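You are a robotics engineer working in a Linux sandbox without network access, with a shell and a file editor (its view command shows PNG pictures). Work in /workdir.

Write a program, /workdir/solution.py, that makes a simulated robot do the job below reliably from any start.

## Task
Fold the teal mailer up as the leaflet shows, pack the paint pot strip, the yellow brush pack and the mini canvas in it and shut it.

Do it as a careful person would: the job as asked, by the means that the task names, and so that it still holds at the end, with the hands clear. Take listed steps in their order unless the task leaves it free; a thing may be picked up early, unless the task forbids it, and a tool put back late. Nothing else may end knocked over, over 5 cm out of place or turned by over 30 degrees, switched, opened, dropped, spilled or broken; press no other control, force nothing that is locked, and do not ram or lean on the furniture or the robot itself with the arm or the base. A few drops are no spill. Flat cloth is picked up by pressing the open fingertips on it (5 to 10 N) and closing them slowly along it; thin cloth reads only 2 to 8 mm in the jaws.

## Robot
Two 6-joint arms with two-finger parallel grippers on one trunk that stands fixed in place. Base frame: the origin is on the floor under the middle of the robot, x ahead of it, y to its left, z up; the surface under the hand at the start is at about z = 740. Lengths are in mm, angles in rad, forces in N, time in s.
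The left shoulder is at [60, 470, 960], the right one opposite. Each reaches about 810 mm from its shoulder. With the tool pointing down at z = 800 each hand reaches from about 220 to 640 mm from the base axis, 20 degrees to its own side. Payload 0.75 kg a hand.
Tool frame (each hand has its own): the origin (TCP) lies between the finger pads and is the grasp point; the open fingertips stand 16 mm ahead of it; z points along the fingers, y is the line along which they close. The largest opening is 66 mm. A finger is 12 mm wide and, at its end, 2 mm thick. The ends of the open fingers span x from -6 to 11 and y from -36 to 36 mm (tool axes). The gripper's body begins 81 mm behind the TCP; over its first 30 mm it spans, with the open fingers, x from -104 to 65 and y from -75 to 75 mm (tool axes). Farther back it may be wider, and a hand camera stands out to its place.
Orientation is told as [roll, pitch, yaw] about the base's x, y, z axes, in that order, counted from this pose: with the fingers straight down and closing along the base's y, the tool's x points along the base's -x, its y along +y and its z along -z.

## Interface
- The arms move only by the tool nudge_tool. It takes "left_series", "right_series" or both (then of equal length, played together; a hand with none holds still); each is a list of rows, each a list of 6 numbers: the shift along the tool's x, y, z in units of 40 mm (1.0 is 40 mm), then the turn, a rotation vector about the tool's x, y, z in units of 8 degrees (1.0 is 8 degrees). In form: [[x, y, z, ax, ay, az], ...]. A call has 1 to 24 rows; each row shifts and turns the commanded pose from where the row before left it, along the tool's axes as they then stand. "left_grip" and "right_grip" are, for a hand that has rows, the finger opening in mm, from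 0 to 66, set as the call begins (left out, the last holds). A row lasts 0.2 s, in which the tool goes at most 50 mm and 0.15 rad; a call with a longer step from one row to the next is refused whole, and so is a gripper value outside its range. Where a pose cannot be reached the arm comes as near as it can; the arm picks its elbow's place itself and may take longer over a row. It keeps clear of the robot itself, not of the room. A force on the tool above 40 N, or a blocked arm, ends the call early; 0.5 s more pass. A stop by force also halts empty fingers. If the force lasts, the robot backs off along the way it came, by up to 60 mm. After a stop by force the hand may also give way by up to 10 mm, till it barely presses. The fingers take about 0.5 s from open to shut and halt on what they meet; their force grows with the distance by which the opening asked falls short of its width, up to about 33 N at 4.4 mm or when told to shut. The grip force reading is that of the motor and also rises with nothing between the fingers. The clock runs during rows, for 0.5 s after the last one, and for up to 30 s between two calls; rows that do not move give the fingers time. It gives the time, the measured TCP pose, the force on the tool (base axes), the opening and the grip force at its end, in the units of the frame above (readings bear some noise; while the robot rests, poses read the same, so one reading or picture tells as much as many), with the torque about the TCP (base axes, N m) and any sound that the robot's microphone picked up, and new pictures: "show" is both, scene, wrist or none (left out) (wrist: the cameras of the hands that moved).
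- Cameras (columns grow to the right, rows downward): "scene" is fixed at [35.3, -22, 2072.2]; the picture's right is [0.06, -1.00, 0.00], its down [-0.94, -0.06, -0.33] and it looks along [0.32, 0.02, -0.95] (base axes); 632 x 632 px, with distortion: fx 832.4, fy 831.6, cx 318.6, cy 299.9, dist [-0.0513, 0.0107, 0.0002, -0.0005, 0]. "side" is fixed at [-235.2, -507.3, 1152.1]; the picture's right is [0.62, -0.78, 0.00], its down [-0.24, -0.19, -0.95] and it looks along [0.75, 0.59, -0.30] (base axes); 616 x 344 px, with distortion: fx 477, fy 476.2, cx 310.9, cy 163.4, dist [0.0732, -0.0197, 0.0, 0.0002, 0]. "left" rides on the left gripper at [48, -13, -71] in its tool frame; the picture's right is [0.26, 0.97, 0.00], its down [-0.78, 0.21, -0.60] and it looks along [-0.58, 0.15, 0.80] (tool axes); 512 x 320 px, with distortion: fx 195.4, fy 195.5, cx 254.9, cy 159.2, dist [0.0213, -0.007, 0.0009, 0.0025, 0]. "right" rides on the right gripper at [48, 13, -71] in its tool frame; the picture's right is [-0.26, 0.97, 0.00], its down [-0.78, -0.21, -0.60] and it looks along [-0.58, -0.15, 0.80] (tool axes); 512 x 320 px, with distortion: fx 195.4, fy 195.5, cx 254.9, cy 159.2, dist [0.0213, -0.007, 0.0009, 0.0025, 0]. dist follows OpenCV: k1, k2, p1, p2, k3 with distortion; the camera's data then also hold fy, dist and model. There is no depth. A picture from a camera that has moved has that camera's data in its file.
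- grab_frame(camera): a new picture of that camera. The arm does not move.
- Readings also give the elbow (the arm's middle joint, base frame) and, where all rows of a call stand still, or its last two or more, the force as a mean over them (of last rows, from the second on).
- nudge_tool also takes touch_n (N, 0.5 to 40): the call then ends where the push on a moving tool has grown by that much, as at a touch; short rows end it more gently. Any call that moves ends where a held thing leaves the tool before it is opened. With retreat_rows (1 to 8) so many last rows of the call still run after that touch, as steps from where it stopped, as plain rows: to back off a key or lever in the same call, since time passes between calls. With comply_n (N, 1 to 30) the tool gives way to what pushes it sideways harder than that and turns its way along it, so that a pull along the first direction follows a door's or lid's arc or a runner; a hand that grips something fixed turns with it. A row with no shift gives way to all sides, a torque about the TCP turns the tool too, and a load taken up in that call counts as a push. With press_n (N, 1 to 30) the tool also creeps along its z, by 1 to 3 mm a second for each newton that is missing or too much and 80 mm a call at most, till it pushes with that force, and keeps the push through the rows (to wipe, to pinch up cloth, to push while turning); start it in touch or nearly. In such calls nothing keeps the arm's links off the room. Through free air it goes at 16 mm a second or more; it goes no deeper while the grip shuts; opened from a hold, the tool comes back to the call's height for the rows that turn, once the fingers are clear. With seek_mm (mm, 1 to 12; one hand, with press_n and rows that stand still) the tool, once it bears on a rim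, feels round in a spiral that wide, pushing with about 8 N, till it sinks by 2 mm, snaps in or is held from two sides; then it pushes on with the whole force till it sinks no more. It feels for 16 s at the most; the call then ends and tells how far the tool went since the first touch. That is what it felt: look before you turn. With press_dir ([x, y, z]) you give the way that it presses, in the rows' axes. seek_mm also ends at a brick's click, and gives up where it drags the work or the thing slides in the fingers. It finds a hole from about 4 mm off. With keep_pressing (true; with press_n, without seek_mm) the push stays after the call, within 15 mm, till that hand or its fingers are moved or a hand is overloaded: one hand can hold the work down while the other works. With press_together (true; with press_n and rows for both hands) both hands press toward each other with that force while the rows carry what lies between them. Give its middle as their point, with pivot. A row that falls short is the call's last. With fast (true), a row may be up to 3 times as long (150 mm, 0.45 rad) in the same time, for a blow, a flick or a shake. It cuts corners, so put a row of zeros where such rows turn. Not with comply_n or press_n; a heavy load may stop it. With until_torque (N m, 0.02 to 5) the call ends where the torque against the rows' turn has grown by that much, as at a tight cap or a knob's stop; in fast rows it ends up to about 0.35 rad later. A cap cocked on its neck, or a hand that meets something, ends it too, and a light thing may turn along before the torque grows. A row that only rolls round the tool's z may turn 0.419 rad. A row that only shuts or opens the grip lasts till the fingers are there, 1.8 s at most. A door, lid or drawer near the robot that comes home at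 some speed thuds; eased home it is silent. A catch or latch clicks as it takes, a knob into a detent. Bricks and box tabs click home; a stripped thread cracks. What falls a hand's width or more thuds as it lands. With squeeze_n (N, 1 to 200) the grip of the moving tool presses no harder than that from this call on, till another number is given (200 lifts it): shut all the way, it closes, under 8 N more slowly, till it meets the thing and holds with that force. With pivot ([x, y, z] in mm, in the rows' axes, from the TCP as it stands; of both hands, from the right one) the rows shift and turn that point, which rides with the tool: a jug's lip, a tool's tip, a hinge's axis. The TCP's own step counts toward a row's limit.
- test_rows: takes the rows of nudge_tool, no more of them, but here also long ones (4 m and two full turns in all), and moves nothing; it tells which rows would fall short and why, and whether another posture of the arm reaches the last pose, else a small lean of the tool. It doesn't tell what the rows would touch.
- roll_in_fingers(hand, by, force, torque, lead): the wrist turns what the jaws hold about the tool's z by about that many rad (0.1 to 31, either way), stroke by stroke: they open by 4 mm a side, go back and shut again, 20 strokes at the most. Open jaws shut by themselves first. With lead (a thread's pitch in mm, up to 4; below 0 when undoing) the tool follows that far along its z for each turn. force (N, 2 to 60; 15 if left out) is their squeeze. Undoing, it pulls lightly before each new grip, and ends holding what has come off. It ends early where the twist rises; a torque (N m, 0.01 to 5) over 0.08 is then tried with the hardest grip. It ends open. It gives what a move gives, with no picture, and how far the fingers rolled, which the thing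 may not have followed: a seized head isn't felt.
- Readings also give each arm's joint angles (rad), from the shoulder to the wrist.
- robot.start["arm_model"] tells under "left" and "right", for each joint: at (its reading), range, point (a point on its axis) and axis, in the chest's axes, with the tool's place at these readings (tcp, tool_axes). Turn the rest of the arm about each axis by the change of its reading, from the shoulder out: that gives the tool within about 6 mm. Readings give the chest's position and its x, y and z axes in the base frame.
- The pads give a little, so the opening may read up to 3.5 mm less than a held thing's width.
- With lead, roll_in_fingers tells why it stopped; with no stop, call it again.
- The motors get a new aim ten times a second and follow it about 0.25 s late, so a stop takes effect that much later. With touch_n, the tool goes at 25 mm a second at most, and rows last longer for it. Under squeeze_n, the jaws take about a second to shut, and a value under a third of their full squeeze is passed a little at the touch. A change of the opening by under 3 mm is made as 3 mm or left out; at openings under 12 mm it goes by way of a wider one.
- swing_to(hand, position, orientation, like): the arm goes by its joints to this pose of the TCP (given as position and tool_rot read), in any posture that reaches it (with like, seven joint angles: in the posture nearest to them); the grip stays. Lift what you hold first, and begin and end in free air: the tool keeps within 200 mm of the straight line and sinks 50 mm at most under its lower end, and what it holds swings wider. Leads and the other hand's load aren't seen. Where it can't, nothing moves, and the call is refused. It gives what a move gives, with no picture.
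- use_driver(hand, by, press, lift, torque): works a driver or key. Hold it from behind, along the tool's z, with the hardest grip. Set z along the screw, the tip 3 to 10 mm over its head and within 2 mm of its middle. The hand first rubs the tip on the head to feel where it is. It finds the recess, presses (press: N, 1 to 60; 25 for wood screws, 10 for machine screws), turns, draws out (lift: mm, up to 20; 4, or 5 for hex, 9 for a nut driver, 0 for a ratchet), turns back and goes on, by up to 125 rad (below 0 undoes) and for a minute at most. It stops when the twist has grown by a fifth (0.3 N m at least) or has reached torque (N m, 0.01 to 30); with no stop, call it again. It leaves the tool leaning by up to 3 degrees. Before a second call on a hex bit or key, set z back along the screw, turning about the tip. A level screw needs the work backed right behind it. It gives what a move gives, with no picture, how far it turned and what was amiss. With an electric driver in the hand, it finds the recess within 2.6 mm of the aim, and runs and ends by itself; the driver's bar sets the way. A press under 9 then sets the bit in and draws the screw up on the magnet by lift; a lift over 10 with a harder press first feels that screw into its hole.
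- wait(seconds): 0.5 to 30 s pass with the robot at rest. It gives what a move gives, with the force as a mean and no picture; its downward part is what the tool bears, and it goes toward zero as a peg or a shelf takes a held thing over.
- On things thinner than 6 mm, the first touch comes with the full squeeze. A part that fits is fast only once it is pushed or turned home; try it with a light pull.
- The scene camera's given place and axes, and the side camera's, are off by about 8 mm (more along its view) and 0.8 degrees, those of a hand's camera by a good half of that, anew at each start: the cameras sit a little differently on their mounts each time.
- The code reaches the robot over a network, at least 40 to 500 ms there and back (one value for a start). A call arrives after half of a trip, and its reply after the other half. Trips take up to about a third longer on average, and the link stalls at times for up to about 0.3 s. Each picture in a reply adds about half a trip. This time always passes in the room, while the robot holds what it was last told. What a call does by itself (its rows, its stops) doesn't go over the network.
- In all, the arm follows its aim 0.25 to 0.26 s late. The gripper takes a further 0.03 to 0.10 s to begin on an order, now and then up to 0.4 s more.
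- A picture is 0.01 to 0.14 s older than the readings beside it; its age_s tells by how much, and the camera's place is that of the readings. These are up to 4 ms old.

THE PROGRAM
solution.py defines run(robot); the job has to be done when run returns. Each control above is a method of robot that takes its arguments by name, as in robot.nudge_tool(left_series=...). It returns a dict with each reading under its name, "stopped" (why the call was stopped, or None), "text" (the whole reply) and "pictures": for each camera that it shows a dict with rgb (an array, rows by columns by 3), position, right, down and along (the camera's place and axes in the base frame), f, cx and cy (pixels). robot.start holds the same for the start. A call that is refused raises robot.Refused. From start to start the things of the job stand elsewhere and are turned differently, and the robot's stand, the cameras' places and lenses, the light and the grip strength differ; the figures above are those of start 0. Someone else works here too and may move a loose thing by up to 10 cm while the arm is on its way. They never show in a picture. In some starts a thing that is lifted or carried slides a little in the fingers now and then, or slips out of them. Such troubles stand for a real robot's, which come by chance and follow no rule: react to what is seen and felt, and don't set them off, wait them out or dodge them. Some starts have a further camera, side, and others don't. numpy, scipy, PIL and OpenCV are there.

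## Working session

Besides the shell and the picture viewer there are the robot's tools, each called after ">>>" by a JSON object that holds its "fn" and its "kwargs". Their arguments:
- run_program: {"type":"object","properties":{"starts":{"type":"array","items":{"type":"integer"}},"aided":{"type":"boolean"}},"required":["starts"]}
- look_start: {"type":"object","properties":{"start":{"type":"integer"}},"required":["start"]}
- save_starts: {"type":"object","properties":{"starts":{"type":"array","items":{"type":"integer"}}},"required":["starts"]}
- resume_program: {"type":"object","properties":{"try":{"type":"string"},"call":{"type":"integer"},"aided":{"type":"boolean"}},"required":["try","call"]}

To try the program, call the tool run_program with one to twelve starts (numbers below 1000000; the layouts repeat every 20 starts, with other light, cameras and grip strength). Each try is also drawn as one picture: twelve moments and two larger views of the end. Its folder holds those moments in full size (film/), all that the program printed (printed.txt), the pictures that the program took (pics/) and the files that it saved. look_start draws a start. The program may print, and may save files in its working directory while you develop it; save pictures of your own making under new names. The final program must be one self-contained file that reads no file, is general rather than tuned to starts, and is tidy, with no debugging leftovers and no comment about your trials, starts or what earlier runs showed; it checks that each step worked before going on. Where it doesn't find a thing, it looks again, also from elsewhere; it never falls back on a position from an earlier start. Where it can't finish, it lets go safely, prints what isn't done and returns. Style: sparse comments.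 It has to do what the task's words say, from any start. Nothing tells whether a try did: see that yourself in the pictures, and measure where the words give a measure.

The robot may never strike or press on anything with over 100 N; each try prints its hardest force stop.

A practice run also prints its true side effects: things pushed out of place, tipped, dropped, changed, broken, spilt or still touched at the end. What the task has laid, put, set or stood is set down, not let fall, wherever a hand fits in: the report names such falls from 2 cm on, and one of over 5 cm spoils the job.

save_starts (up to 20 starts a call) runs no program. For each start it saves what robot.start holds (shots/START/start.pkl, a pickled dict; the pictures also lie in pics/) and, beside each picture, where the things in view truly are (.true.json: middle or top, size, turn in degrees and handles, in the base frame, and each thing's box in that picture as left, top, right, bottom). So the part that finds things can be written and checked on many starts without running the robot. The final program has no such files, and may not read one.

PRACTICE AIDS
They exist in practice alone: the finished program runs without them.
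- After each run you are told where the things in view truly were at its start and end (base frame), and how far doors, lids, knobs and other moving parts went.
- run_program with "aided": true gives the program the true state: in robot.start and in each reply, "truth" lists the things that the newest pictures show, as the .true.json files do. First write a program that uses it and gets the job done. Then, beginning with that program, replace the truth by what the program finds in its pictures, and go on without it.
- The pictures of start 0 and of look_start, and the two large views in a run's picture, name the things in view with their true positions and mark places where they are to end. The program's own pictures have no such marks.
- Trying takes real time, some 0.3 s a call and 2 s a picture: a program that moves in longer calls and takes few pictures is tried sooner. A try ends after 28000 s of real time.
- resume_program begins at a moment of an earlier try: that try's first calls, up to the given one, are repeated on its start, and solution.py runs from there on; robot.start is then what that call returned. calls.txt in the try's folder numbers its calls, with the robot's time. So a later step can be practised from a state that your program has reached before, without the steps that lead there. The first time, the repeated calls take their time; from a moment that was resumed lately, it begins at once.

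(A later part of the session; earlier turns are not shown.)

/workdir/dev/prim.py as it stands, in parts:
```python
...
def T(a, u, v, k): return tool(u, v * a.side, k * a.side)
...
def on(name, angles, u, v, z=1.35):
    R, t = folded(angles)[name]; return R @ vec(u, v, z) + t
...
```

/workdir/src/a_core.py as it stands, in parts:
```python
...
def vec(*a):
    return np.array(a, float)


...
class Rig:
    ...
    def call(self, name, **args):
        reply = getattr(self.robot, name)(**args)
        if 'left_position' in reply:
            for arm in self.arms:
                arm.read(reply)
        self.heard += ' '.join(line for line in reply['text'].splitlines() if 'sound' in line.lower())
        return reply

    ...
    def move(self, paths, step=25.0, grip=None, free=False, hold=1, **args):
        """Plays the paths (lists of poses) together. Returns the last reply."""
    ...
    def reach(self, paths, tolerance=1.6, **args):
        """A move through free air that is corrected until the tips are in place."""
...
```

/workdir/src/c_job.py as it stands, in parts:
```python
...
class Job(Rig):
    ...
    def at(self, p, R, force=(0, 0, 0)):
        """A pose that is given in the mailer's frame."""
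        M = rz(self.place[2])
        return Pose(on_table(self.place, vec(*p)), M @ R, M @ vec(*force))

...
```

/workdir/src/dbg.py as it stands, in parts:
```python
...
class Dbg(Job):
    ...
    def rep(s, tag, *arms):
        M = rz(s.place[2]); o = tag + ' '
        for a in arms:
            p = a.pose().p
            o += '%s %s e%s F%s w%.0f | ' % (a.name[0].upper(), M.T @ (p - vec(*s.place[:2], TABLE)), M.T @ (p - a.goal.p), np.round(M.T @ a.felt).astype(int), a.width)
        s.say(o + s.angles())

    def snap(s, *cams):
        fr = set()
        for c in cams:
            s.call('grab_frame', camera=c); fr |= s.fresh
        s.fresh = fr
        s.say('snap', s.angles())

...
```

```bash
cd /workdir; cat src/b_vision.py src/c_job.py
```

```text
CARD = 2.7
HALF_OUTLINE = [(-110, 0), (-113, 7), (-120, 10), (-120, 101), (-117.8, 102), (-116, 133), (-102, 157), (-67, 157),
                (-61.5, 155), (-61.5, 163), (-58, 164), (-55, 226.7), (55, 226.7), (58, 164), (61.5, 163),
                (61.5, 155), (67, 157), (102, 157), (116, 133), (118, 102), (122, 95), (125, 100), (129, 107.5),
                (136, 117), (148, 127.5), (172, 141.5), (216, 141.5), (233, 94), (240.5, 93), (241, 88), (274, 88),
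                (283, 85.5), (289.5, 79), (292, 70), (292, 0)]
OUTLINE = np.array(HALF_OUTLINE + [(u, -v) for u, v in HALF_OUTLINE[-2:0:-1]], float)

SIDES = {1: 'left', -1: 'right'}


class Panel:
    """A panel of the flat blank: u runs from the front wall to the lid, v to the left."""

    def __init__(self, parent, hinge, outward, outline):
        self.parent, self.outline = parent, np.array(outline, float)
        self.hinge, self.outward = vec(*hinge, CARD / 2), vec(*outward, 0)


def make_panels():
    whole = lambda half: half + [(u, -v) for u, v in half[::-1] if v]
    panels = {
        'base': Panel(None, (0, 0), (0, 0), whole([(-61.5, 103.2), (61.5, 103.2)])),
        'front wall': Panel('base', (-61.5, 0), (-1, 0),
                            whole([(-110, 0), (-113, 7), (-120, 10), (-120, 100), (-61.5, 100)])),
        'back wall': Panel('base', (61.5, 0), (1, 0), whole([(61.5, 100), (120.4, 100)])),
        'lid': Panel('back wall', (120.4, 0), (1, 0), whole([(120.4, 92), (240.2, 92)])),
        'tuck flap': Panel('lid', (240.2, 0), (1, 0), whole([(240.2, 88), (274, 88), (283, 85.5), (289.5, 79),
                                                             (292, 70)]))}
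    ear = [(64, 100), (67, 157), (102, 157), (116, 133), (118, 100)]
    wing = [(123, 92), (125, 100), (129, 107.5), (136, 117), (148, 127.5), (172, 141.5), (216, 141.5), (233, 92)]
    for s, side in SIDES.items():
        for name, parent, hinge, outline in (
                ('front ear', 'front wall', 100, [(-u, v) for u, v in ear]),
                ('back ear', 'back wall', 100, ear),
                ('outer wall', 'base', 103.2, [(-61.5, 103.2), (-61.5, 162.4), (61.5, 162.4), (61.5, 103.2)]),
                ('wall top', side + ' outer wall', 162.4, [(-60, 162.4), (-58, 169.1), (58, 169.1), (60, 162.4)]),
                ('inner wall', side + ' wall top', 169.1, [(-58, 169.1), (-55, 226.7), (55, 226.7), (58, 169.1)]),
                ('lid wing', 'lid', 92, wing)):
            panels[side + ' ' + name] = Panel(parent, (0, s * hinge), (0, s), [(u, s * v) for u, v in outline])
    return panels


PANELS = make_panels()


def folded(angles):
    """For each panel the turn and shift that take it from the flat blank to its folded place."""
    frames = {'base': (np.eye(3), np.zeros(3))}
    for name, panel in PANELS.items():
        if panel.parent:
            R, t = frames[panel.parent]
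            E = turn(1, -panel.outward[0] * np.radians(angles.get(name, 0))) if panel.outward[0] else \
                turn(0, panel.outward[1] * np.radians(angles.get(name, 0)))
            frames[name] = R @ E, t + R @ (panel.hinge - E @ panel.hinge)
    return frames


class View:
    """A picture with the best known pose of its camera."""

    def __init__(self, picture, place, axes):
        self.lens = {k: picture[k] for k in ('f', 'cx', 'cy')}
        self.lens.update(fy=picture.get('fy', picture['f']), dist=picture.get('dist', np.zeros(5)))
        self.c, self.R = place, axes
        self.rgb = cv2.GaussianBlur(picture['rgb'].astype(np.float32), (0, 0), 0.7)
        red, green = self.rgb[..., 0], self.rgb[..., 1]
        self.teal = (green - red) / (green + red + 20)
        self.light = self.rgb.mean(2)

    def project(self, points, nudge=None):
        c, R = (self.c, self.R) if nudge is None else (self.c + nudge[:3], expm(nudge[3:]) @ self.R)
        X = (points - c) @ R
        depth = np.maximum(X[..., 2], 1)
        x, y = X[..., 0] / depth, X[..., 1] / depth
        k1, k2, p1, p2, k3 = self.lens['dist']
        r2 = np.minimum(x * x + y * y, 3.2)
        g = 1 + r2 * (k1 + r2 * (k2 + r2 * k3))
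        return np.stack([self.lens['f'] * (x * g + 2 * p1 * x * y + p2 * (r2 + 2 * x * x)) + self.lens['cx'],
                         self.lens['fy'] * (y * g + p1 * (r2 + 2 * y * y) + 2 * p2 * x * y) + self.lens['cy']], -1)

    def depth(self, points):
        return (points - self.c) @ self.R[:, 2]

    def nudge(self, d):
        self.c, self.R = self.c + d[:3], expm(d[3:]) @ self.R

    def from_above(self, image, middle, half, res, z):
        """The image as it lies on the level z: rows run along x, columns along y."""
        ticks = np.arange(-half, half + 1e-6, res)
        x, y = np.meshgrid(middle[0] + ticks, middle[1] + ticks, indexing='ij')
        points = np.stack([x, y, np.full_like(x, z)], -1)
        pixels = np.where(self.depth(points)[..., None] > 20, self.project(points), -9)
        return sample(image, pixels)


def sample(image, pixels):
    pixels = pixels.astype(np.float32)
    return cv2.remap(image, pixels[..., 0], pixels[..., 1], cv2.INTER_LINEAR, borderValue=(np.nan,) * 4)


def along_polygon(corners, spacing):
    """Points on a polygon's sides, and the sides' directions."""
    points, ways = [], []
    for a, b in zip(corners, np.roll(corners, -1, 0)):
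        n = int(norm(b - a) / spacing)
        points += [a + (b - a) * (i + 0.5) / n for i in range(n)]
        ways += [unit(b - a)] * n
    return np.array(points), np.array(ways)


def on_table(place, points):
    """From the mailer's frame (x, y, yaw in degrees) to the base frame."""
    return vec(place[0], place[1], TABLE) + points @ rz(place[2]).T


def search_blank(view, middle, half, yaws):
    """Coarse place of the flat blank, by matching its shape."""
    res = 5.0
    teal = view.from_above(view.teal, middle, half, res, TABLE + CARD)
    light = view.from_above(view.light, middle, half, res, TABLE + CARD)
    card = teal > 0.15
    if card.sum() < 500:
        return None
    score = np.float32(card - 0.5 * ((teal < -0.03) & (light > 1.4 * np.median(light[card]))))
    pad, best = 66, (0, None)
    score = np.pad(score, pad)
    for yaw in yaws:
        shape = np.zeros((2 * pad + 1,) * 2, np.uint8)
        corners = OUTLINE @ rz(yaw)[:2, :2].T / res + pad
        cv2.fillPoly(shape, [np.round(corners[:, ::-1] * 16).astype(np.int32)], 1, shift=4)
        match = cv2.matchTemplate(score, shape.astype(np.float32), cv2.TM_CCORR)
        i, j = np.unravel_index(match.argmax(), match.shape)
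        if match[i, j] > best[0]:
            best = match[i, j], vec(middle[0] - half + i * res, middle[1] - half + j * res, yaw)
    return best[1] if best[0] > 0.6 * card.sum() else None


def outline_edges(view, points, ways, outward, radius):
    """Where teal ends and something lighter begins, looked for across each model edge."""
    at = view.project(points)
    t = view.project(points + ways) - at
    normal = np.c_[-t[:, 1], t[:, 0]] / (np.linalg.norm(t, axis=1)[:, None] + 1e-9)
    normal *= np.sign(np.sum(normal * (view.project(points + outward) - at), 1))[:, None]
    d = np.arange(-radius - 3, radius + 3.01, 0.5)
    lines = at[:, None] + normal[:, None] * d[None, :, None]
    teal, light = sample(view.teal, lines), sample(view.light, lines)
    fall = teal[:, 4:-8] - teal[:, 8:-4]
    ok = (teal[:, :-12] > 0.15) & (teal[:, 12:] < 0) & (light[:, 12:] > 0.8 * light[:, :-12]) & np.isfinite(fall)
    score = np.where(ok, fall, 0) * (1 - 0.3 * (d[6:-6] / radius) ** 2)
    k, i = score.argmax(1), np.arange(len(at))
    good = (score[i, k] > 0.08) & (view.depth(points) > 20) & (k > 0) & (k < score.shape[1] - 1)
    k = np.clip(k, 1, score.shape[1] - 2)
    a, b, c = score[i, k - 1], score[i, k], score[i, k + 1]
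    offset = d[6:-6][k] + 0.25 * np.clip((c - a) / (2 * b - a - c + 1e-9), -1, 1)
    return good, at + normal * offset[:, None], normal


def fit_camera_to_blank(view, place, radii=(16, 11, 7, 4, 3, 3)):
    """Moves the view's camera till the blank's outline fits. Returns the fit's information matrix."""
    flat, ways = along_polygon(OUTLINE, 4)
    points = on_table(place, np.c_[flat, np.full(len(flat), CARD)])
    ways = np.c_[ways, np.zeros(len(ways))] @ rz(place[2]).T
    outward = np.cross([0, 0, 1.0], ways)
    scale = vec(1, 1, 1, 0.005, 0.005, 0.005)
    for radius in radii:
        good, target, normal = outline_edges(view, points, ways, outward, radius)
        if good.sum() < 50:
            return None
        damping = 0.3 if radius > 8 else 0.02
        fit = least_squares(lambda x: np.r_[np.sum((view.project(points[good], x * scale) - target[good])
                                                   * normal[good], 1), x * damping],
                            np.zeros(6), loss='cauchy', f_scale=max(0.5, radius / 5))
        view.nudge(fit.x * scale)
    if np.median(np.abs(fit.fun[:-6])) > 0.5:
        return None
    J = fit.jac / scale
    return J.T @ J


def sight_blank(view, place, half=450, spread=9):
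    """The camera's pose in the blank's frame and the weight of that measurement, or None."""
    found = search_blank(view, place, half, place[2] + np.arange(-spread, spread + 1, 3))
    if found is None:
        return None
    c, R = view.c, view.R
    information = fit_camera_to_blank(view, found)
    if information is None:
        return None
    rays = (on_table(found, np.array([[0, 0, 0], [0, 99, 0], [0, -99, 0]])) - view.c) @ view.R @ R.T
    middle, a, b = c + rays * (TABLE - c[2]) / rays[:, 2:]
    seen = vec(middle[0], middle[1], np.degrees(np.arctan2(b[0] - a[0], a[1] - b[1])))
    M = rz(found[2])
    frame = np.kron(np.eye(2), M)
    floor = np.diag(np.r_[[0.7] * 3, np.radians([0.2] * 3)] ** 2)
    covariance = frame.T @ np.linalg.inv(information) @ frame * 4 + floor
    return (M.T @ (view.c - vec(found[0], found[1], TABLE)), M.T @ view.R,
            np.linalg.inv(np.linalg.cholesky(covariance)), seen)


def sight_error(sight, c, R, place):
    M = rz(place[2])
    return sight[2] @ np.r_[M.T @ (c - vec(place[0], place[1], TABLE)) - sight[0], logm(M.T @ R @ sight[1].T)]


def tool(lean_u=0, lean_v=0, spin=0):
    """Tool axes: the hand leans toward +u and +v by these angles, and is spun about its fingers."""
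    lean = vec(-lean_v, lean_u, 0)
    return expm(np.radians(lean)) @ rz(spin) @ DOWN


class Job(Rig):
    def __init__(self, robot):
        super().__init__(robot)
        self.scene_fix = np.zeros(6)
        self.place = None

    def view_of(self, name, picture):
        if name == 'scene':
            view = View(picture, picture['position'], camera_axes(picture))
            view.nudge(self.scene_fix)
            return view
        arm = self.left if name == 'left' else self.right
        q = arm.joints_of(picture)
        view = View(picture, *arm.camera_pose(q))
        view.q = q
        return view

    def look(self, name):
        return self.view_of(name, self.call('grab_frame', camera=name)['pictures'][name])

    def at(self, p, R, force=(0, 0, 0)):
        """A pose that is given in the mailer's frame."""
        M = rz(self.place[2])
        return Pose(on_table(self.place, vec(*p)), M @ R, M @ vec(*force))

    def parked(self, arm):
        return Pose((130, 190 * arm.side, 1000), tool(spin=-70 * arm.side))

    def calibrate(self):
        """Finds both arms' errors, the scene camera's and the blank's place from views of the blank."""
        stations = [(330, 170, 940, 0, 10, -20), (400, 130, 860, -20, 0, 20), (330, 150, 830, 10, 45, -70),
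                    (430, 170, 850, 0, 20, -125), (340, 120, 820, 0, 0, -60), (340, 130, 820, -20, 0, 15),
                    (400, 140, 840, 15, 50, -20), (330, 130, 850, 20, 15, -100)]
        for _ in range(3):
            before = self.sight_from_scene()
            self.place = before[1][3]
            sights = []
            for x, y, z, lean_u, lean_v, spin in stations:
                poses = {arm: Pose((x, y * arm.side, z), tool(lean_u, lean_v * arm.side, spin * arm.side))
                         for arm in self.arms}
                pictures = self.move(poses, step=35, free=True, hold=2, show='wrist')['pictures']
                for arm in self.arms:
                    view = self.view_of(arm.name, pictures[arm.name])
                    sight = sight_blank(view, self.place + vec(0, 0, 0))
                    if sight is not None:
                        sights.append((arm, view.q, sight))
                self.solve_calibration(before, sights)
            self.move({arm: [arm.goal.shifted((0, 40 * arm.side, 100)), self.parked(arm)] for arm in self.arms},
                      step=35, free=True)
            after = self.sight_from_scene()
            self.sights = sights
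            if norm(after[1][3] - before[1][3]) < 9 and min(sum(s[0] is arm for s in sights) for arm in self.arms) > 4:
                return
        raise Failed('the hand cameras could not be matched to the blank')

    def sight_from_scene(self):
        for _ in range(3):
            picture = self.call('grab_frame', camera='scene')['pictures']['scene']
            sight = sight_blank(self.view_of('scene', picture), vec(320, 0, 0), half=500, spread=66)
            if sight is not None:
                return (picture['position'], camera_axes(picture)), sight
        raise Failed('no flat mailer in sight')

    def solve_calibration(self, scene, sights):
        sigma = np.r_[CAL_SIGMA, CAL_SIGMA, [10.0] * 3, np.radians([0.8] * 3), 100, 100, 20]
        mean = np.r_[np.zeros(36), self.place]
        (c, R), scene_sight = scene

        def errors(z):
            x = mean + z * sigma
            cal = {self.left: x[:15], self.right: x[15:30]}
            out = [sight_error(sight, *arm.camera_pose(q, cal[arm]), x[36:]) for arm, q, sight in sights]
            out = [e / (1 + e @ e / 40) ** 0.25 for e in out]
            return np.concatenate([z, sight_error(scene_sight, c + x[30:33], expm(x[33:36]) @ R, x[36:])] + out)

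        now = np.r_[self.left.cal, self.right.cal, self.scene_fix, self.place]
        fit = least_squares(errors, (now - mean) / sigma, method='lm', xtol=1e-4, ftol=1e-4)
        x = mean + fit.x * sigma
        self.left.cal, self.right.cal, self.scene_fix, self.place = x[:15], x[15:30], x[30:36], x[36:]
        self.misfit = np.linalg.norm(fit.fun[39:].reshape(-1, 6), axis=1)
        for arm in self.arms:
            arm.goal = arm.pose(arm.aim)
```

```bash
cd /workdir; cat src/dbg.py dev/prim.py dev/x6.py dev/x8.py dev/mk dev/hand.py
```

```text
import pickle, time, base64, zlib, traceback
np.set_printoptions(precision=1, suppress=True, linewidth=220)
REF = {'teal mailer': (0, 0), 'back wall': (91.1, 0), 'front wall': (-90.9, 0), 'lid': (180.4, 0), 'tuck flap': (266, 0)}
for _n, _s in (('left', 1), ('right', -1)):
    REF.update({_n + ' back ear': (89.7, _s * 127.3), _n + ' front ear': (-89.7, _s * 127.3), _n + ' inner wall': (0, _s * 198.35), _n + ' outer wall': (0, _s * 133), _n + ' wall top': (0, _s * 165.8), _n + ' lid wing': (181.7, _s * 113.8)})


class Dbg(Job):
    def __init__(s, robot):
        s.n = 0; s.T = {}; s.fresh = set(); s.log = []; s.lines = []; s.pics = []; s.npic = 0; s.fix = None; s.verbose = True
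        super().__init__(robot)
        s.note(robot.start)

    def note(s, r):
        for t in r.get('truth', []): s.T[t['name'].replace('teal mailer ', '')] = t
        s.fresh = {t['name'].replace('teal mailer ', '') for t in r.get('truth', [])}

    def call(s, name, **args):
        h = s.heard
        r = super().call(name, **args); s.n += 1; s.note(r); s.reply = r
        if r['stopped']: s.say('STOP', r['stopped'], '|', r['text'].split('t: ')[0][:200].replace('\n', ' '))
        if s.heard != h: s.say('SOUND', s.heard[len(h):])
        s.log.append(dict(n=s.n, name=name, t=r.get('t'), **{a.name: dict(q=a.q, aim=a.aim, cmd=a.command, way=a.way, felt=a.felt, mom=r.get(a.name + '_moment'), w=a.width, goal=(a.goal.p, a.goal.R, a.goal.force), cal=a.cal) for a in s.arms}, truth=r.get('truth'), pictures=r.get('pictures') or None, scene_fix=s.scene_fix, place=s.place))
        return r

    def say(s, *a):
        line = '%d ' % s.n + ' '.join(str(x) for x in a); s.lines.append(line)
        if s.verbose: print(line)

    def true_place(s):
        if s.fix is None or all(abs(s.T[n].get('now', 0)) < 1 for n in s.fresh):
            names = [n for n in s.fresh if n in REF]
            a = np.array([complex(*REF[n]) for n in names]); b = np.array([complex(*s.T[n]['centre'][:2]) for n in names])
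            r = np.sum((b - b.mean()) * np.conj(a - a.mean())); r /= abs(r); o = b.mean() - r * a.mean()
            p = vec(o.real, o.imag, np.degrees(np.angle(r)))
        else:
            m = s.T['teal mailer']; p = vec(*m['centre'][:2], (m['yaw'] + 270) % 360 - 180)
        if s.fix is None:
            dy = s.place[2] - p[2]; s.fix = vec(*(s.place[:2] - rz(dy)[:2, :2] @ p[:2]), dy)
        return vec(*(rz(s.fix[2])[:2, :2] @ p[:2] + s.fix[:2]), p[2] + s.fix[2])

    def angles(s):
        if not s.T: return ''
        ab = lambda n: ''.join(w[0] for w in n.split()) if ' ' in n else n
        m = s.T['teal mailer']; d = s.true_place() - s.place
        return 'box %s t%s z%d ' % (np.r_[rz(-s.place[2])[:2, :2] @ d[:2], d[2]], m['tilt'], m['centre'][2] - 741) + ' '.join('%s=%.0f' % (ab(n), s.T[n]['now']) for n in sorted(s.fresh) if abs(s.T[n].get('now', 0)) > 1.4)

    def rep(s, tag, *arms):
        M = rz(s.place[2]); o = tag + ' '
        for a in arms:
            p = a.pose().p
            o += '%s %s e%s F%s w%.0f | ' % (a.name[0].upper(), M.T @ (p - vec(*s.place[:2], TABLE)), M.T @ (p - a.goal.p), np.round(M.T @ a.felt).astype(int), a.width)
        s.say(o + s.angles())

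    def snap(s, *cams):
        fr = set()
        for c in cams:
            s.call('grab_frame', camera=c); fr |= s.fresh
        s.fresh = fr
        s.say('snap', s.angles())

    def save(s):
        pickle.dump(s.log, open('log.pkl', 'wb')); open('lines.txt', 'w').write('\n'.join(s.lines) + '\n')

    def checkpoint(s, tag):
        skip = ('robot', 'log', 'lines', 'pics', 'left', 'right', 'arms', 'reply', 'sights')
        plain = lambda a: {k: ((v.p, v.R, v.force) if isinstance(v, Pose) else v) for k, v in a.__dict__.items()}
        d = dict(job={k: v for k, v in s.__dict__.items() if k not in skip}, left=plain(s.left), right=plain(s.right))
        open('state_%s.txt' % tag, 'w').write('STATE = %r\n' % base64.b64encode(zlib.compress(pickle.dumps(d))).decode())
        s.say('checkpoint', tag)

    @classmethod
    def restore(cls, robot, state):
        d = pickle.loads(zlib.decompress(base64.b64decode(state)))
        s = cls.__new__(cls); s.__dict__.update(d['job']); s.robot = robot; s.log = []; s.lines = []
        for h in ('left', 'right'):
            a = Arm.__new__(Arm); a.__dict__.update(d[h]); a.goal = Pose(*a.goal); setattr(s, h, a)
        s.arms = s.left, s.right
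        return s


STATE = None
def run(robot):
    j = Dbg.restore(robot, STATE) if STATE else Dbg(robot)
    try:
        experiment(j)
    except Exception:
        j.say(traceback.format_exc()[-700:])
    j.save()
UP = vec(0, 0, 1)
def cs(t): return np.cos(np.radians(t)), np.sin(np.radians(t))
def loc(j, a): return rz(-j.place[2]) @ (a.pose().p - vec(*j.place[:2], TABLE))
def T(a, u, v, k): return tool(u, v * a.side, k * a.side)
def hold(j, a, u, v, R, F=16, via=90, w=0):
    j.move({a: j.at((u, v, via), R)}, grip={a: w}, free=True)
    j.reach({a: j.at((u, v, 14), R)})
    j.move({a: j.at((u, v, 3 + w / 2 * abs(R[2, 1])), R, (0, 0, -4))}, step=4)
    j.move({a: j.at(loc(j, a), R, (0, 0, -F))}, step=4); j.rep('hold', a)
def unhold(j, a, up=80):
    g = a.goal
    j.move({a: [g.pushing((0, 0, 0)), g.pushing((0, 0, 0)).shifted((0, 0, 10))]}, step=5, hold=0)
    j.move({a: a.goal.shifted((0, 0, up))}, free=True)
def slide(j, to, u, lean, F=9):
    P = lambda a, z, f=0: j.at((u, 80 * a.side, z), T(a, lean, 18, 0), (0, 0, -f))
    j.move({a: P(a, 70) for a in j.arms}, grip={a: 0 for a in j.arms}, free=True)
    j.reach({a: P(a, 13) for a in j.arms})
    j.move({a: P(a, 4, F) for a in j.arms}, step=4)
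    at = {a: loc(j, a) for a in j.arms}
    Q = lambda a, z, f: j.at(at[a] + UP * z, T(a, lean, 18, 0), UP * -f)
    start = j.place.copy(); to = vec(*to); paths = {a: [] for a in j.arms}
    n = int(max(norm(to[:2] - start[:2]), 2 * abs(to[2] - start[2])) / 10) + 2
    for k in range(1, n + 1):
        j.place = start + (to - start) * k / n
        for a in j.arms:
            q = Q(a, 0, F); paths[a].append(q.pushing(q.force + unit(q.p - (paths[a][-1] if paths[a] else a.pose()).p) * vec(1, 1, 0) * .45 * F))
    j.move(paths, step=10); j.rep('slid', *j.arms)
    j.move({a: [Q(a, 0, 0), Q(a, 10, 0)] for a in j.arms}, step=5, hold=0)
    j.move({a: Q(a, 80, 0) for a in j.arms}, free=True, show='wrist'); j.rep('up')
    j.place = j.true_place()

def on(name, angles, u, v, z=1.35):
    R, t = folded(angles)[name]; return R @ vec(u, v, z) + t
def sweep(j, a, path, stops, f=0., step=5, tag='', gain=.4, fmax=16, f0=0, **k):
    """path(t) -> p, R, force; adds a force along the path that makes up for the lag"""
    way = lambda t: unit(path(t + .5)[0] - path(t - .5)[0])
    for t0, t1 in zip(stops, stops[1:]):
        ts = np.linspace(t0, t1, max(1, int(abs(t1 - t0) / step)) + 1)
        ps = []
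        for i, t in enumerate(ts):
            p, R, F = path(t); ps.append(j.at(p, R, F + way(t) * (f0 + (f - f0) * i / (len(ts) - 1))))
        j.move({a: ps[1:]}, step=30, hold=0, **k)
        lag = (path(t1)[0] - loc(j, a)) @ way(t1)
        j.rep('%s %d f %.1f lag %.1f' % (tag, t1, f, lag), a)
        f0, f = f, np.clip(f + gain * lag, 0, fmax)
    return f0
def peel(j, a, hinge, out, L, stops, w=36, F=8, D=3, lean=10, f=2):
    hinge, out = vec(*hinge), vec(*out, 0)
    R = tool(lean * out[0], lean * out[1], 0 if abs(out[1]) > .5 else -90 * a.side)
    off = -R[:, 1] * np.sign(R[:, 1] @ out) * w / 2
    rad = lambda th: -(out * cs(th)[0] + UP * cs(th)[1])
    edge = lambda th, r=L: hinge - r * rad(th)
    e = edge(0) + off
    j.move({a: j.at(e + out * 7 + UP * 50, R)}, grip={a: w}, free=True)
    j.reach({a: j.at(e + out * 7 + UP * 8, R)}, show='wrist', tolerance=2.5)
    j.move({a: j.at(e + out * 6, R, (0, 0, -D))}, step=3)
    e[2] = loc(j, a)[2]
    j.move({a: [j.at(e + out * 3, R, -UP * D), j.at(e, R, rad(0) * F - UP * D)]}, step=2, hold=2); j.rep('in', a)
    d = loc(j, a) - edge(0) - off
    sweep(j, a, lambda t: (edge(t) + off + d, R, rad(t) * F), stops, f=f, step=4, tag='peel', gain=.3)
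    t = stops[-1]
    j.move({a: [j.at(edge(t - 15, L + 2) + off, R), j.at(edge(t - 25, L + 16) + off, R), j.at(edge(t - 25, L + 30) + off + UP * 10, R)]}, step=6); j.rep('off')
def experiment(j):
    L, R = j.arms
    hold(j, R, 165, -50, T(R, -15, 25, -20), 20)
    peel(j, L, (180, 92, 1.35), (0, 1), 49.5, [0, 15, 35, 55, 78])
    W = lambda t, r: vec(182, 92 + r * cs(t)[0], 1.35 + r * cs(t)[1])
    j.reach({L: [j.at(W(48, 75), T(L, 0, 38, 0)), j.at(W(48, 55), T(L, 0, 38, 0))]}, grip={L: 30})
    j.reach({L: j.at(W(48, 24), T(L, 0, 38, 0))}, step=8); j.rep('round', L)
    j.move({L: L.goal}, grip={L: 0}, hold=4); j.rep('pinch', L)
    f = sweep(j, L, lambda t: (W(t, 24), T(L, 0, 90 - t, 0), vec(0, 0, 0)), [50, 70, 88], f=3, tag='wing')
    unhold(j, R)
    j.place = j.true_place()
    hold(j, R, -20, -60, T(R, 0, 15, -90), 21, w=50)
    j.checkpoint('wing')
    p = loc(j, L); print(p)
    path = lambda t: (on('lid', {'back wall': t, 'lid': .12 * t}, p[0], p[1], p[2]), T(L, -.45 * t, 0, 0), vec(0, 0, 0))
    sweep(j, L, path, [0, 15, 30, 45, 60, 75, 90], f=2, tag='back', show='wrist')
    j.snap('scene')
    sweep(j, L, path, [90, 45], f=0, tag='back', show='wrist')
    j.move({L: L.goal.pushing((0, 0, 0))}, grip={L: 60}, hold=3); j.rep('open', L)
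    j.move({L: L.goal.shifted((-50, 40, 60))}, step=10); j.snap('scene')
    j.checkpoint('b1')
def experiment(j):
    L, R = j.arms
    unhold(j, R, 60)
    j.place = j.true_place()
    j.move({L: j.at((40, 140, 150), T(L, -20, 18, 0)), R: j.at((-10, -100, 90), T(R, -20, 18, 0))}, free=True)
    slide(j, (382, 0, 0), -10, -20)
    j.checkpoint('B')
    j.move({L: [j.at((20, 200, 120), T(L, 0, 30, -40)), j.at((120, 200, 60), T(L, 23, 62, -90))], R: j.at((-15, -20, 80), T(R, -33, 15, -90))}, free=True)
    hold(j, R, -15, 20, T(R, -33, 15, -90), 21, via=50)
    def path(t):
        f = lambda ys: np.interp(t, [42, 55, 75, 90, 120, 145, 165], ys)
        p = on('back wall', {'back wall': t}, 61.5 + f([62, 61, 57, 54, 52, 52, 52]), f([75, 74, 72, 69, 66, 60, 55]), -f([12, 12, 9, 6, 5, 4, 4]))
        rad = -vec(cs(t)[0], 0, cs(t)[1])
        return p, T(L, f([23, 25, 30, 30, 15, 5, 0]), f([64, 62, 55, 48, 33, 25, 20]), -90), rad * f([0, 2, 2, 2, 5, 3, 0])
    p, Rr, _ = path(36)
    j.reach({L: j.at(p - Rr[:, 2] * 70, Rr)}, show='wrist'); j.reach({L: j.at(p, Rr)}, step=10); j.rep('poke', L)
    f = sweep(j, L, path, [36, 50, 62, 75, 88, 100, 114], f=3, tag='back', show='wrist', fmax=14)
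    j.checkpoint('114')
    unhold(j, R, 10); j.rep('let go', L)
    j.move({R: [R.goal.shifted((-40, -80, 20)), j.at((-100, -220, 150), T(R, -10, 15, -90))]}, free=True); j.rep('left', L)
    sweep(j, L, path, [114, 125, 138, 152, 165], f=f, f0=f, tag='back', show='wrist', fmax=16)
    j.snap('scene')
    sweep(j, L, path, [165, 140, 110, 80], f=0, tag='back', fmax=0)
    j.move({L: L.goal.pushing((0, 0, 0)).shifted((30, 90, 40))}, step=10); j.snap('scene')
    j.checkpoint('b2')
#!/bin/bash
cd /workdir; cat src/[a-c]_*.py $(ls src/[d-h]_*.py 2>/dev/null) src/dbg.py dev/prim.py dev/$1.py $2 > solution.py; python3 -c "import ast;ast.parse(open('/workdir/solution.py').read())"
from scipy.spatial import ConvexHull
def boxpts(x0,x1,y0,y1,z0,z1): return np.array([[x,y,z] for x in (x0,x1) for y in (y0,y1) for z in (z0,z1)],float)
def hand_parts(side,w):
    P={}
    for s in (1,-1):
        P['f%+d'%s]=np.array([[x,s*(w/2+y),z] for z,xs,ys in ((16,(-3,9),(0,2)),(-44,(-24,27),(0,23)),(-81,(-24,27),(0,26))) for x in xs for y in ys],float)
    P['rail']=boxpts(-25,25,-75,75,-95,-78)
    P['d405']=boxpts(-106,-55,-22,22,-150,-100)
    P['mount']=boxpts(-60,0,-15,15,-150,-120)
    P['cam']=boxpts(42,65,-13*side-9,-13*side+9,-90,-68)
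    P['wrist']=boxpts(-28,28,-28,28,-228,-95)
    return P
_C={}
def hand_geo(side,w):
    k=side,round(w)
    if k not in _C:
        G={}
        for n,P in hand_parts(side,round(w)).items():
            h=ConvexHull(P); E={tuple(sorted((s[i],s[(i+1)%3]))) for s in h.simplices for i in range(3)}
            G[n]=(np.concatenate([np.linspace(P[a],P[b],max(2,int(norm(P[a]-P[b])/6))) for a,b in E]),h.equations)
        _C[k]=G
    return _C[k]
def clearances(poses,widths,place=None,angles=None):
    """poses: {arm: Pose}; returns {label: distance}"""
    out={};W={}
    for a,ps in poses.items():
        o=ps.p-ps.R@TIP; W[a]={n:(o+P@ps.R.T,E,o,ps.R) for n,(P,E) in hand_geo(a.side,widths[a]).items()}
        for n,(P,E,o,R) in W[a].items():
            L=a.name[0].upper()+'.'+n
            out[L+'/table']=P[:,2].min()-TABLE
            out[L+'/stand']=np.maximum(P[:,0]-175,P[:,2]-833).min()
            if angles is not None:
                for pn,S in panel_points(place,angles).items():
                    X=(S-o)@R; out[L+'/'+pn]=(X@E[:,:3].T+E[:,3]).max(1).min()-1.35
    if len(W)==2:
        A,B=W.values()
        for n,(P,E,o,R) in A.items():
            for m,(P2,E2,o2,R2) in B.items():
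                out['L.%s/R.%s'%(n,m)]=min((((P-o2)@R2)@E2[:,:3].T+E2[:,3]).max(1).min(),(((P2-o)@R)@E[:,:3].T+E[:,3]).max(1).min())
    return out
_PP={}
def panel_points(place,angles):
    if not _PP:
        for n,p in PANELS.items():
            poly=p.outline; lo,hi=poly.min(0),poly.max(0)
            g=np.array([(u,v) for u in np.arange(lo[0],hi[0],5) for v in np.arange(lo[1],hi[1],5) if cv2.pointPolygonTest(poly.astype(np.float32),(u,v),False)>0]).reshape(-1,2)
            g=np.r_[g,along_polygon(poly,2)[0]]; _PP[n]=np.c_[g,np.full(len(g),1.35)]
    F=folded(angles)
    return {n:on_table(place,P@F[n][0].T+F[n][1]) for n,P in _PP.items()}
```

View /workdir/start0/pics/000_scene.png

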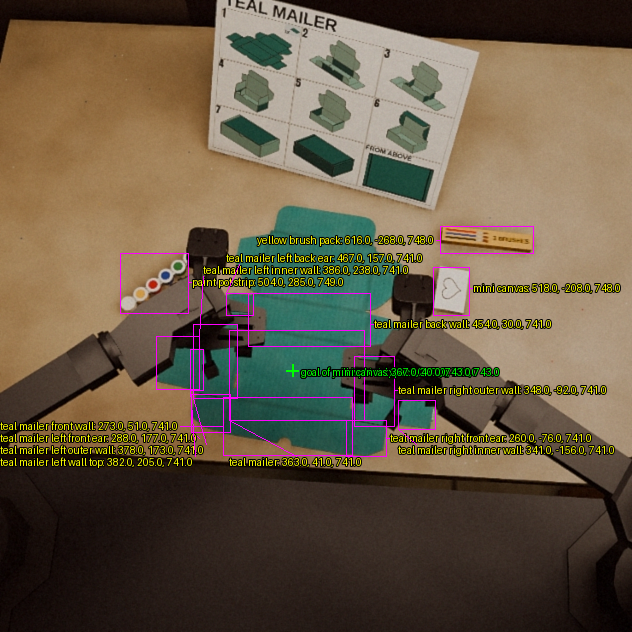

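View /workdir/runs/024_start16/film.png

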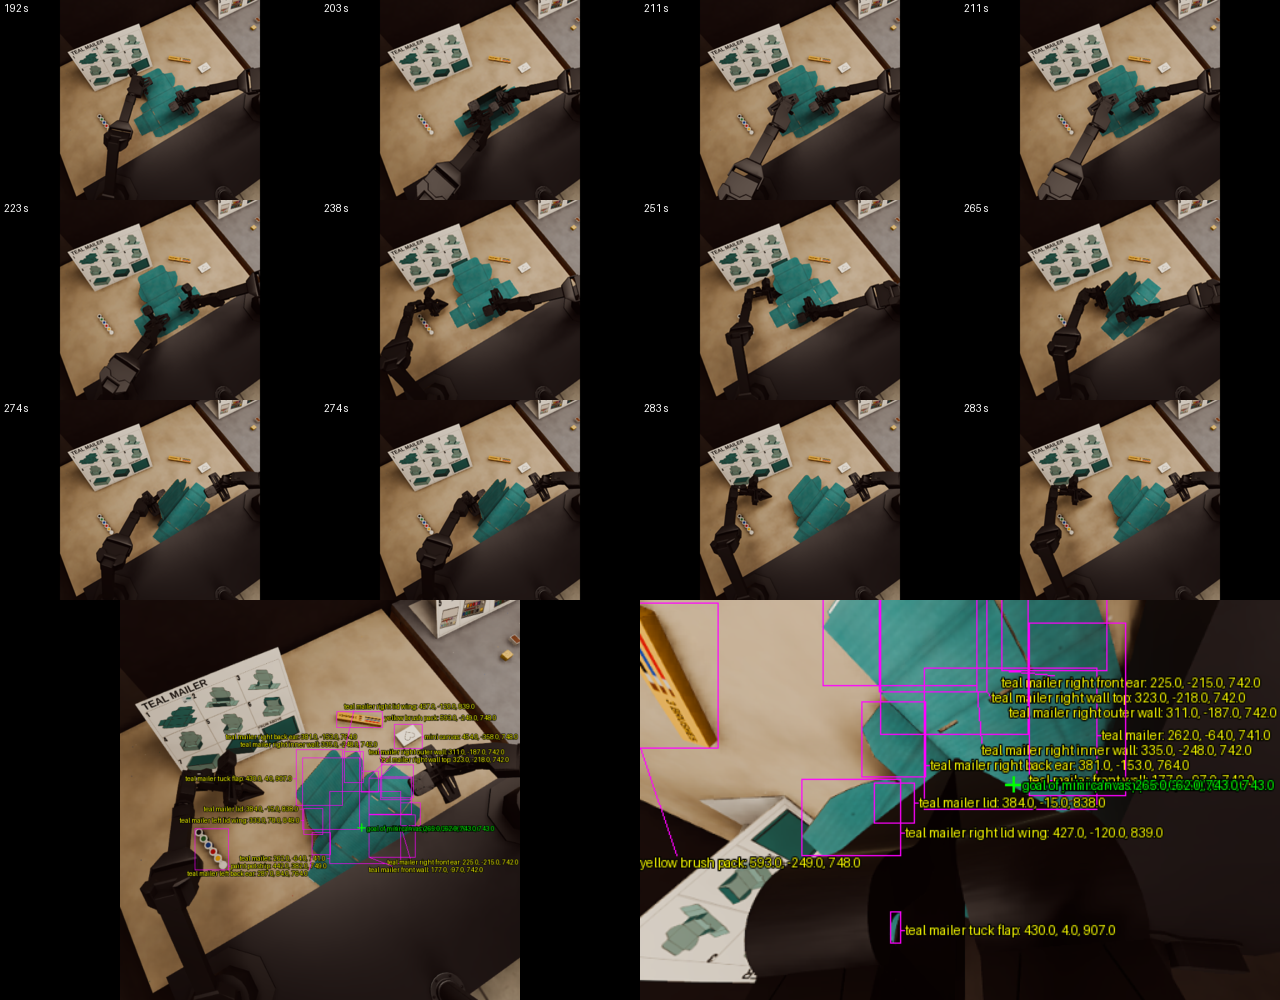

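```bash
cd /workdir; cat runs/024_start16/lines.txt; cat dev/scan.py; cat dev/dry.py; ls shots/0 shots/0/pics; python3 -c "
import json
d=json.load(open('shots/0/pics/000_scene.true.json'))
for t in (d if isinstance(d,list) else d.get('things',d)): print(t)
" | cut -c1-420
```

```text
110 slid L [-14.   79.6   7.6] e[-1.9 -2.   1. ] F[-7  4 14] w0 | R [-14.9 -80.1   5.7] e[-3.9  2.3  0.4] F[-8 -4 13] w0 | box [-2.7 -0.7  0.1] t0 z0 
112 up box [-1.  -0.8 -0. ] t0 z0 
112 checkpoint B
118 hold R [-14.1  19.9   5.7] e[ 0.4 -0.3  0.1] F[ 1  2 20] w0 | box [ 1.2  1.1 -0.5] t0 z0 bw=36 llw=51
123 poke L [121.4  76.7  26.8] e[ 1.9  1.7 -0.2] F[ 9 -2 -5] w0 | box [ 1.2  1.1 -0.5] t0 z0 bw=40 llw=51
124 back 50 f 3.0 lag 0.4 L [110.6  75.1  38.8] e[-0.6  0.7 -1. ] F[ 8 -1 -5] w0 | box [ 1.2  1.1 -0.5] t0 z0 bw=53 llw=51
125 back 62 f 3.1 lag -0.5 L [97.8 74.5 44.9] e[-2.5  1.2 -3.3] F[ 5  0 -4] w0 | box [ 1.2  1.1 -0.5] t0 z0 bw=64 llw=51
126 back 75 f 2.9 lag -1.3 L [83.8 72.7 49.7] e[-2.4  0.7 -4. ] F[ 3  1 -4] w0 | box [ 1.2  1.1 -0.5] t0 z0 bw=74 llw=51
127 back 88 f 2.4 lag 1.7 L [72.4 72.6 51.3] e[ 1.2  3.2 -4.1] F[11 -3 -5] w0 | box [ 1.2  1.1 -0.5] t0 z0 bw=85 llw=51
128 back 100 f 3.1 lag 3.8 L [63.1 72.1 50.8] e[ 4.   4.1 -4.3] F[10 -3  0] w0 | box [ 1.2  1.1 -0.5] t0 z0 bw=96 llw=51
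129 back 114 f 4.6 lag 1.5 L [49.1 72.  47.1] e[ 2.9  5.4 -4.8] F[ 9 -3  0] w0 | box [ 1.2  1.1 -0.5] t0 z0 bw=115 llw=51
129 checkpoint 114
131 let go L [38.2 65.2 46.7] e[-7.9 -1.4 -5.2] F[ 4 -3 -1] w0 | box [-49.5 -25.4  17.5] t0 z1 bw=71 llw=52 lid=2
132 left L [37.6 65.1 46.6] e[-8.6 -1.5 -5.3] F[ 2 -2 -2] w0 | box [-52.5 -26.4  18.5] t0 z1 bw=70 llw=51 lid=2
133 back 125 f 4.6 lag -11.0 L [27.9 64.  40.4] e[-8.8 -0.8 -7.1] F[ 5 -4 -3] w0 | box [-66.4 -34.5  19.5] t0 z1 bw=71 llw=51 lid=2
134 back 138 f 0.2 lag 1.5 L [29.  63.6 39.4] e[ 2.3  1.9 -1. ] F[ 5 -4 -3] w0 | box [-79.4 -41.6  20.5] t0 z1 bw=72 llw=51 lid=2
135 back 152 f 0.8 lag -0.6 L [17.6 58.1 30.1] e[-0.5 -0.1 -0.4] F[ 4 -3 -3] w0 | box [-100.3  -53.8   21.5] t0 z1 bw=72 llw=51 lid=3
136 back 165 f 0.6 lag -1.3 L [ 9.8 54.2 19.7] e[-2.9 -0.8 -0.2] F[ 1 -1  0] w0 | box [-114.2  -61.9   21.5] t0 z0 bw=72 llw=51 lid=2
137 snap box [-115.2  -62.9   21.5] t0 z0 bw=72 llw=51 lid=2
138 back 140 f 0.0 lag 2.0 L [29.  64.7 36.8] e[ 3.8  3.5 -2.2] F[-4  3  1] w0 | box [-117.2  -62.    22.5] t0 z1 bw=62 llw=51 lid=2
139 back 110 f 0.0 lag -1.8 L [48.9 70.1 48.4] e[-0.8  3.1 -4.7] F[-5  2  2] w0 | box [-117.2  -63.    22.5] t0 z0 bw=53 llw=51
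140 back 80 f 0.0 lag -1.4 L [78.6 71.6 52.4] e[-1.8  0.6 -2.4] F[-6  3  2] w0 | box [-117.2  -63.    22.5] t0 z0 bw=53 llw=51
142 snap box [-117.2  -63.    22.5] t0 z0 llw=51
142 checkpoint b2
import sys
sys.argv=sys.argv[:1]; __name__='scan'
exec(open('/workdir/dev/dry.py').read())
def margin(a,pose):
    q=a.solve(pose,vec(.7,.4,1.6,0,.9,0))
    if q is None: return None
    if q[4]<0: q=a.solve(pose,np.r_[q[:3],q[3]-np.pi*np.sign(q[3]),-q[4],q[5]-np.pi*np.sign(q[5])])
    return None if q is None else np.degrees(q)
def evalp(j,a,pose,w,angles,other=None,touch=()):
    poses={a:pose};W={a:w}
    if other: o=j.right if a is j.left else j.left; poses[o]=other[0];W[o]=other[1]
    C=clearances(poses,W,j.place,angles); me=a.name[0].upper()+'.'; out={}
    for n,d in C.items():
        if me not in n: continue
        if n.startswith(me+'f') and (n.endswith('table') or n.split('/')[1] in touch):
            if d<-3: out[n]=d
            continue
        out[n]=d
    return sorted((d,n) for n,d in out.items())
def scan(j,a,tip,w,angles,other=None,touch=(),lu=range(-45,46,15),lv=range(-15,76,15),sp=range(-180,180,30),top=4,cap=30):
    res=[];s=a.side
    for u in lu:
        for v in lv:
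            for k in sp:
                pose=j.at(tip,tool(u,v*s,k*s)); q=margin(a,pose)
                if q is None or q[4]<18 or q[2]<35 or abs(q[5])>160 or abs(q[3])>150: continue
                c=evalp(j,a,pose,w,angles,other,touch); res.append((min(c[0][0],cap)-.02*np.hypot(u,v),(u,v,k),c[:2],q))
    res.sort(key=lambda r:-r[0])
    for r in res[:top]: print('  ',r[1],' '.join('%s %.0f'%(n,d) for d,n in r[2]),'q',np.round(r[3]).astype(int))
def show(j,a,tip,o,w,angles,other=None,touch=(),tag=''):
    pose=j.at(tip,tool(o[0],o[1]*a.side,o[2]*a.side)); q=margin(a,pose)
    print(tag,np.round(tip),o,' '.join('%s %.0f'%(n,d) for d,n in evalp(j,a,pose,w,angles,other,touch)[:3]),'q',None if q is None else np.round(q).astype(int))
def onpanel(name,angles,u,v,z):
    R,t=folded(angles)[name]; return R@vec(u,v,z)+t
import sys
exec(open('/workdir/solution.py').read()); exec(open('/workdir/dev/hand.py').read())
class Rb: pass
class Dry(Dbg):
    """Kinematic dry run: prints the tightest clearances and wrist angles of each move."""
    def __init__(s,place):
        rb=Rb(); rb.start=pickle.load(open('/workdir/shots/16/start.pkl','rb')); super().__init__(rb)
        s.place=vec(*place); s.fold={}; s.trace={a:[] for a in s.arms}; s.verbose=False; s.limit=12
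        for a in s.arms:
            def rt(pose,near,a=a,f=a.row_to):
                q,row=f(pose,near); s.trace[a].append((pose,q)); return q,row
            a.row_to=rt
    def calibrate(s):
        for a in s.arms: s.swing(a,s.parked(a))
    def true_place(s): return s.place
    def checkpoint(s,t): pass
    def swing(s,a,pose): a.q=a.solve(pose) if pose else a.q; a.restart(a.q)
    def rep(s,tag,*a): pass
    def call(s,name,**k):
        s.n+=1
        if name=='nudge_tool':
            line=[f for f in traceback.extract_stack() if f.name not in('call','move','reach')][-1]
            worst={};msg=''
            w0={a:a.width for a in s.arms}
            for a in s.arms: a.width=k.get(a.name+'_grip',a.width)
            N=max(map(len,s.trace.values()))
            for i in sorted(set(range(N-1,-1,-3))):
                for n,d in clearances({a:s.trace[a][i][0] if s.trace[a] else a.goal for a in s.arms},{a:a.width for a in s.arms}).items():
                    if not (n[2]=='f' and n.endswith('table') and d>-2): worst[n]=min(d,worst.get(n,1e9))
            for a in s.arms:
                if s.trace[a]:
                    Q=np.degrees([a.q]+[q for p,q in s.trace[a]]); a.q=s.trace[a][-1][1]
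                    if np.abs(Q[:,4]).min()<15 or np.abs(np.diff(Q,axis=0)).max()>14 or Q[:,2].min()<32 or np.abs(Q[:,[3,5]]).max()>160: msg+=' %s J5min %.0f jump %.0f elbow %.0f J46 %.0f'%(a.name,np.abs(Q[:,4]).min(),np.abs(np.diff(Q,axis=0)).max(),Q[:,2].min(),np.abs(Q[:,[3,5]]).max())
                s.trace[a]=[]
            bad=sorted((d,n) for n,d in worst.items() if d<s.limit)[:3]
            if bad or msg: print(s.n,line.name,line.lineno,' '.join('%s %.0f'%(n,d) for d,n in bad),msg)
        return {'stopped':None,'text':'','pictures':{}}
if __name__=='__main__':
    for pl in eval(sys.argv[1]) if len(sys.argv)>1 else [(350,-20,-3)]:
        j=Dry(pl)
        try: experiment(j); print('done',pl,j.n)
        except Failed as e: print(j.n,e,[(f.name,f.lineno) for f in traceback.extract_tb(e.__traceback__)][1:])
shots/0:
pics
start.pkl

shots/0/pics:
000_left.json
000_left.png
000_left.true.json
000_right.json
000_right.png
000_right.true.json
000_scene.json
000_scene.png
000_scene.true.json
000_side.json
000_side.png
000_side.true.json
{'name': 'teal mailer', 'centre': [363.0, 41.0, 741.0], 'size': [206.0, 123.0, 3.0], 'yaw': -96.0, 'tilt': 0, 'foot_top_z': [740.0, 743.0], 'box': [229, 330, 364, 420]}
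{'name': 'paint pot strip', 'centre': [504.0, 285.0, 749.0], 'size': [154.0, 24.0, 19.0], 'yaw': -47.0, 'tilt': 0, 'foot_top_z': [740.0, 759.0], 'box': [120, 253, 188, 313]}
{'name': 'teal mailer inside', 'top': [367.0, 40.0, 743.0], 'size': [162.0, 96.0], 'yaw': -96.0}
{'name': 'yellow brush pack', 'centre': [616.0, -268.0, 748.0], 'size': [155.0, 28.0, 16.0], 'yaw': -93.0, 'tilt': 0, 'foot_top_z': [740.0, 756.0], 'box': [440, 226, 533, 253]}
{'name': 'mini canvas', 'centre': [518.0, -208.0, 748.0], 'size': [76.0, 51.0, 16.0], 'yaw': -7.0, 'tilt': 0, 'foot_top_z': [740.0, 756.0], 'box': [433, 267, 469, 315]}
{'name': 'teal mailer left front ear', 'centre': [288.0, 177.0, 741.0], 'handles': [[295.0, 199.0, 741.0]], 'moves': 'turns', 'axis': [0.99, -0.11, 0.0], 'pivot': [283.0, 150.0, 741.0], 'now': -0.0, 'shut_open': [90.0, 0.0], 'box': [191, 394, 230, 432]}
{'name': 'teal mailer left outer wall', 'centre': [378.0, 173.0, 741.0], 'moves': 'turns', 'axis': [0.99, -0.11, 0.0], 'pivot': [375.0, 143.0, 741.0], 'now': 0.0, 'shut_open': [90.0, 0.0], 'box': [193, 324, 237, 398]}
{'name': 'teal mailer left wall top', 'centre': [382.0, 205.0, 741.0], 'moves': 'turns', 'axis': [0.99, -0.11, 0.0], 'pivot': [381.0, 202.0, 741.0], 'now': 0.0, 'shut_open': [90.0, 0.0], 'box': [190, 349, 203, 390]}
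{'name': 'teal mailer front wall', 'centre': [273.0, 51.0, 741.0], 'moves': 'turns', 'axis': [0.11, 0.99, 0.0], 'pivot': [302.0, 48.0, 741.0], 'now': 0.0, 'shut_open': [90.0, 0.0], 'box': [223, 397, 352, 455]}
{'name': 'teal mailer left inner wall', 'centre': [386.0, 238.0, 741.0], 'handles': [[388.0, 259.0, 741.0]], 'moves': 'turns', 'axis': [0.99, -0.11, 0.0], 'pivot': [382.0, 209.0, 741.0], 'now': 0.0, 'shut_open': [90.0, 0.0], 'box': [156, 336, 199, 389]}
{'name': 'teal mailer right front ear', 'centre': [260.0, -76.0, 741.0], 'handles': [[261.0, -98.0, 741.0]], 'moves': 'turns', 'axis': [-0.99, 0.11, 0.0], 'pivot': [261.0, -48.0, 741.0], 'now': -0.0, 'shut_open': [90.0, 0.0], 'box': [346, 420, 386, 456]}
{'name': 'teal mailer left back ear', 'centre': [467.0, 157.0, 741.0], 'handles': [[465.0, 179.0, 741.0]], 'moves': 'turns', 'axis': [0.99, -0.11, 0.0], 'pivot': [466.0, 130.0, 741.0], 'now': 0.0, 'shut_open': [90.0, 0.0], 'box': [226, 293, 253, 315]}
{'name': 'teal mailer right wall top', 'centre': [345.0, -124.0, 741.0], 'moves': 'turns', 'axis': [-0.99, 0.11, 0.0], 'pivot': [345.0, -121.0, 741.0], 'now': 0.0, 'shut_open': [90.0, 0.0]}
{'name': 'teal mailer right outer wall', 'centre': [348.0, -92.0, 741.0], 'moves': 'turns', 'axis': [-0.99, 0.11, 0.0], 'pivot': [352.0, -62.0, 741.0], 'now': 0.0, 'shut_open': [90.0, 0.0], 'box': [354, 356, 394, 426]}
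{'name': 'teal mailer right inner wall', 'centre': [341.0, -156.0, 741.0], 'handles': [[339.0, -177.0, 741.0]], 'moves': 'turns', 'axis': [-0.99, 0.11, 0.0], 'pivot': [344.0, -127.0, 741.0], 'now': 0.0, 'shut_open': [90.0, 0.0], 'box': [398, 400, 435, 429]}
{'name': 'teal mailer back wall', 'centre': [454.0, 30.0, 741.0], 'moves': 'turns', 'axis': [-0.11, -0.99, 0.0], 'pivot': [424.0, 34.0, 741.0], 'now': -0.0, 'shut_open': [90.0, 0.0], 'box': [248, 293, 370, 346]}
```

```bash
cd /workdir; cat > dev/x9.py <<'E'
def experiment(j):
    L, R = j.arms
    Rr = T(L, -10, 25, 0)
    p = lambda b, w: on('left lid wing', {'back wall': b, 'left lid wing': w}, 190, 128, 3)
    j.reach({L: [j.at(p(41, 51) + vec(-30, -25, 40), Rr), j.at(p(41, 51) + vec(-6, -10, 6), Rr)]}, grip={L: 0})
    j.move({L: [j.at(p(30, 35), Rr), j.at(p(15, 20), Rr), j.at(p(0, 0), Rr, (0, 0, -14))]}, step=8, show='wrist'); j.rep('flat', L)
    j.snap('scene')
    j.move({L: [j.at(p(15, 20), Rr), j.at(p(41, 51), Rr), j.at(p(41, 51) + vec(-40, -10, 50), Rr)]}, step=10, show='wrist'); j.rep('up', L)
    j.snap('scene')
    j.move({L: [j.at(p(41, 51), Rr), j.at(p(30, 35), Rr), j.at(p(15, 20), Rr), j.at(p(0, 0), Rr, (0, 0, -14))]}, step=8, show='wrist'); j.rep('flat', L)
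    j.call('wait', seconds=20)
    j.move({L: [j.at(p(15, 20), Rr), j.at(p(41, 51), Rr), j.at(p(41, 51) + vec(-40, -10, 50), Rr)]}, step=10, show='wrist'); j.rep('up', L)
    j.snap('scene')
    j.call('wait', seconds=30)
    j.snap('scene')
E
dev/mk x9 runs/022_start16/state_b1.txt
```

```text
(no output)
```

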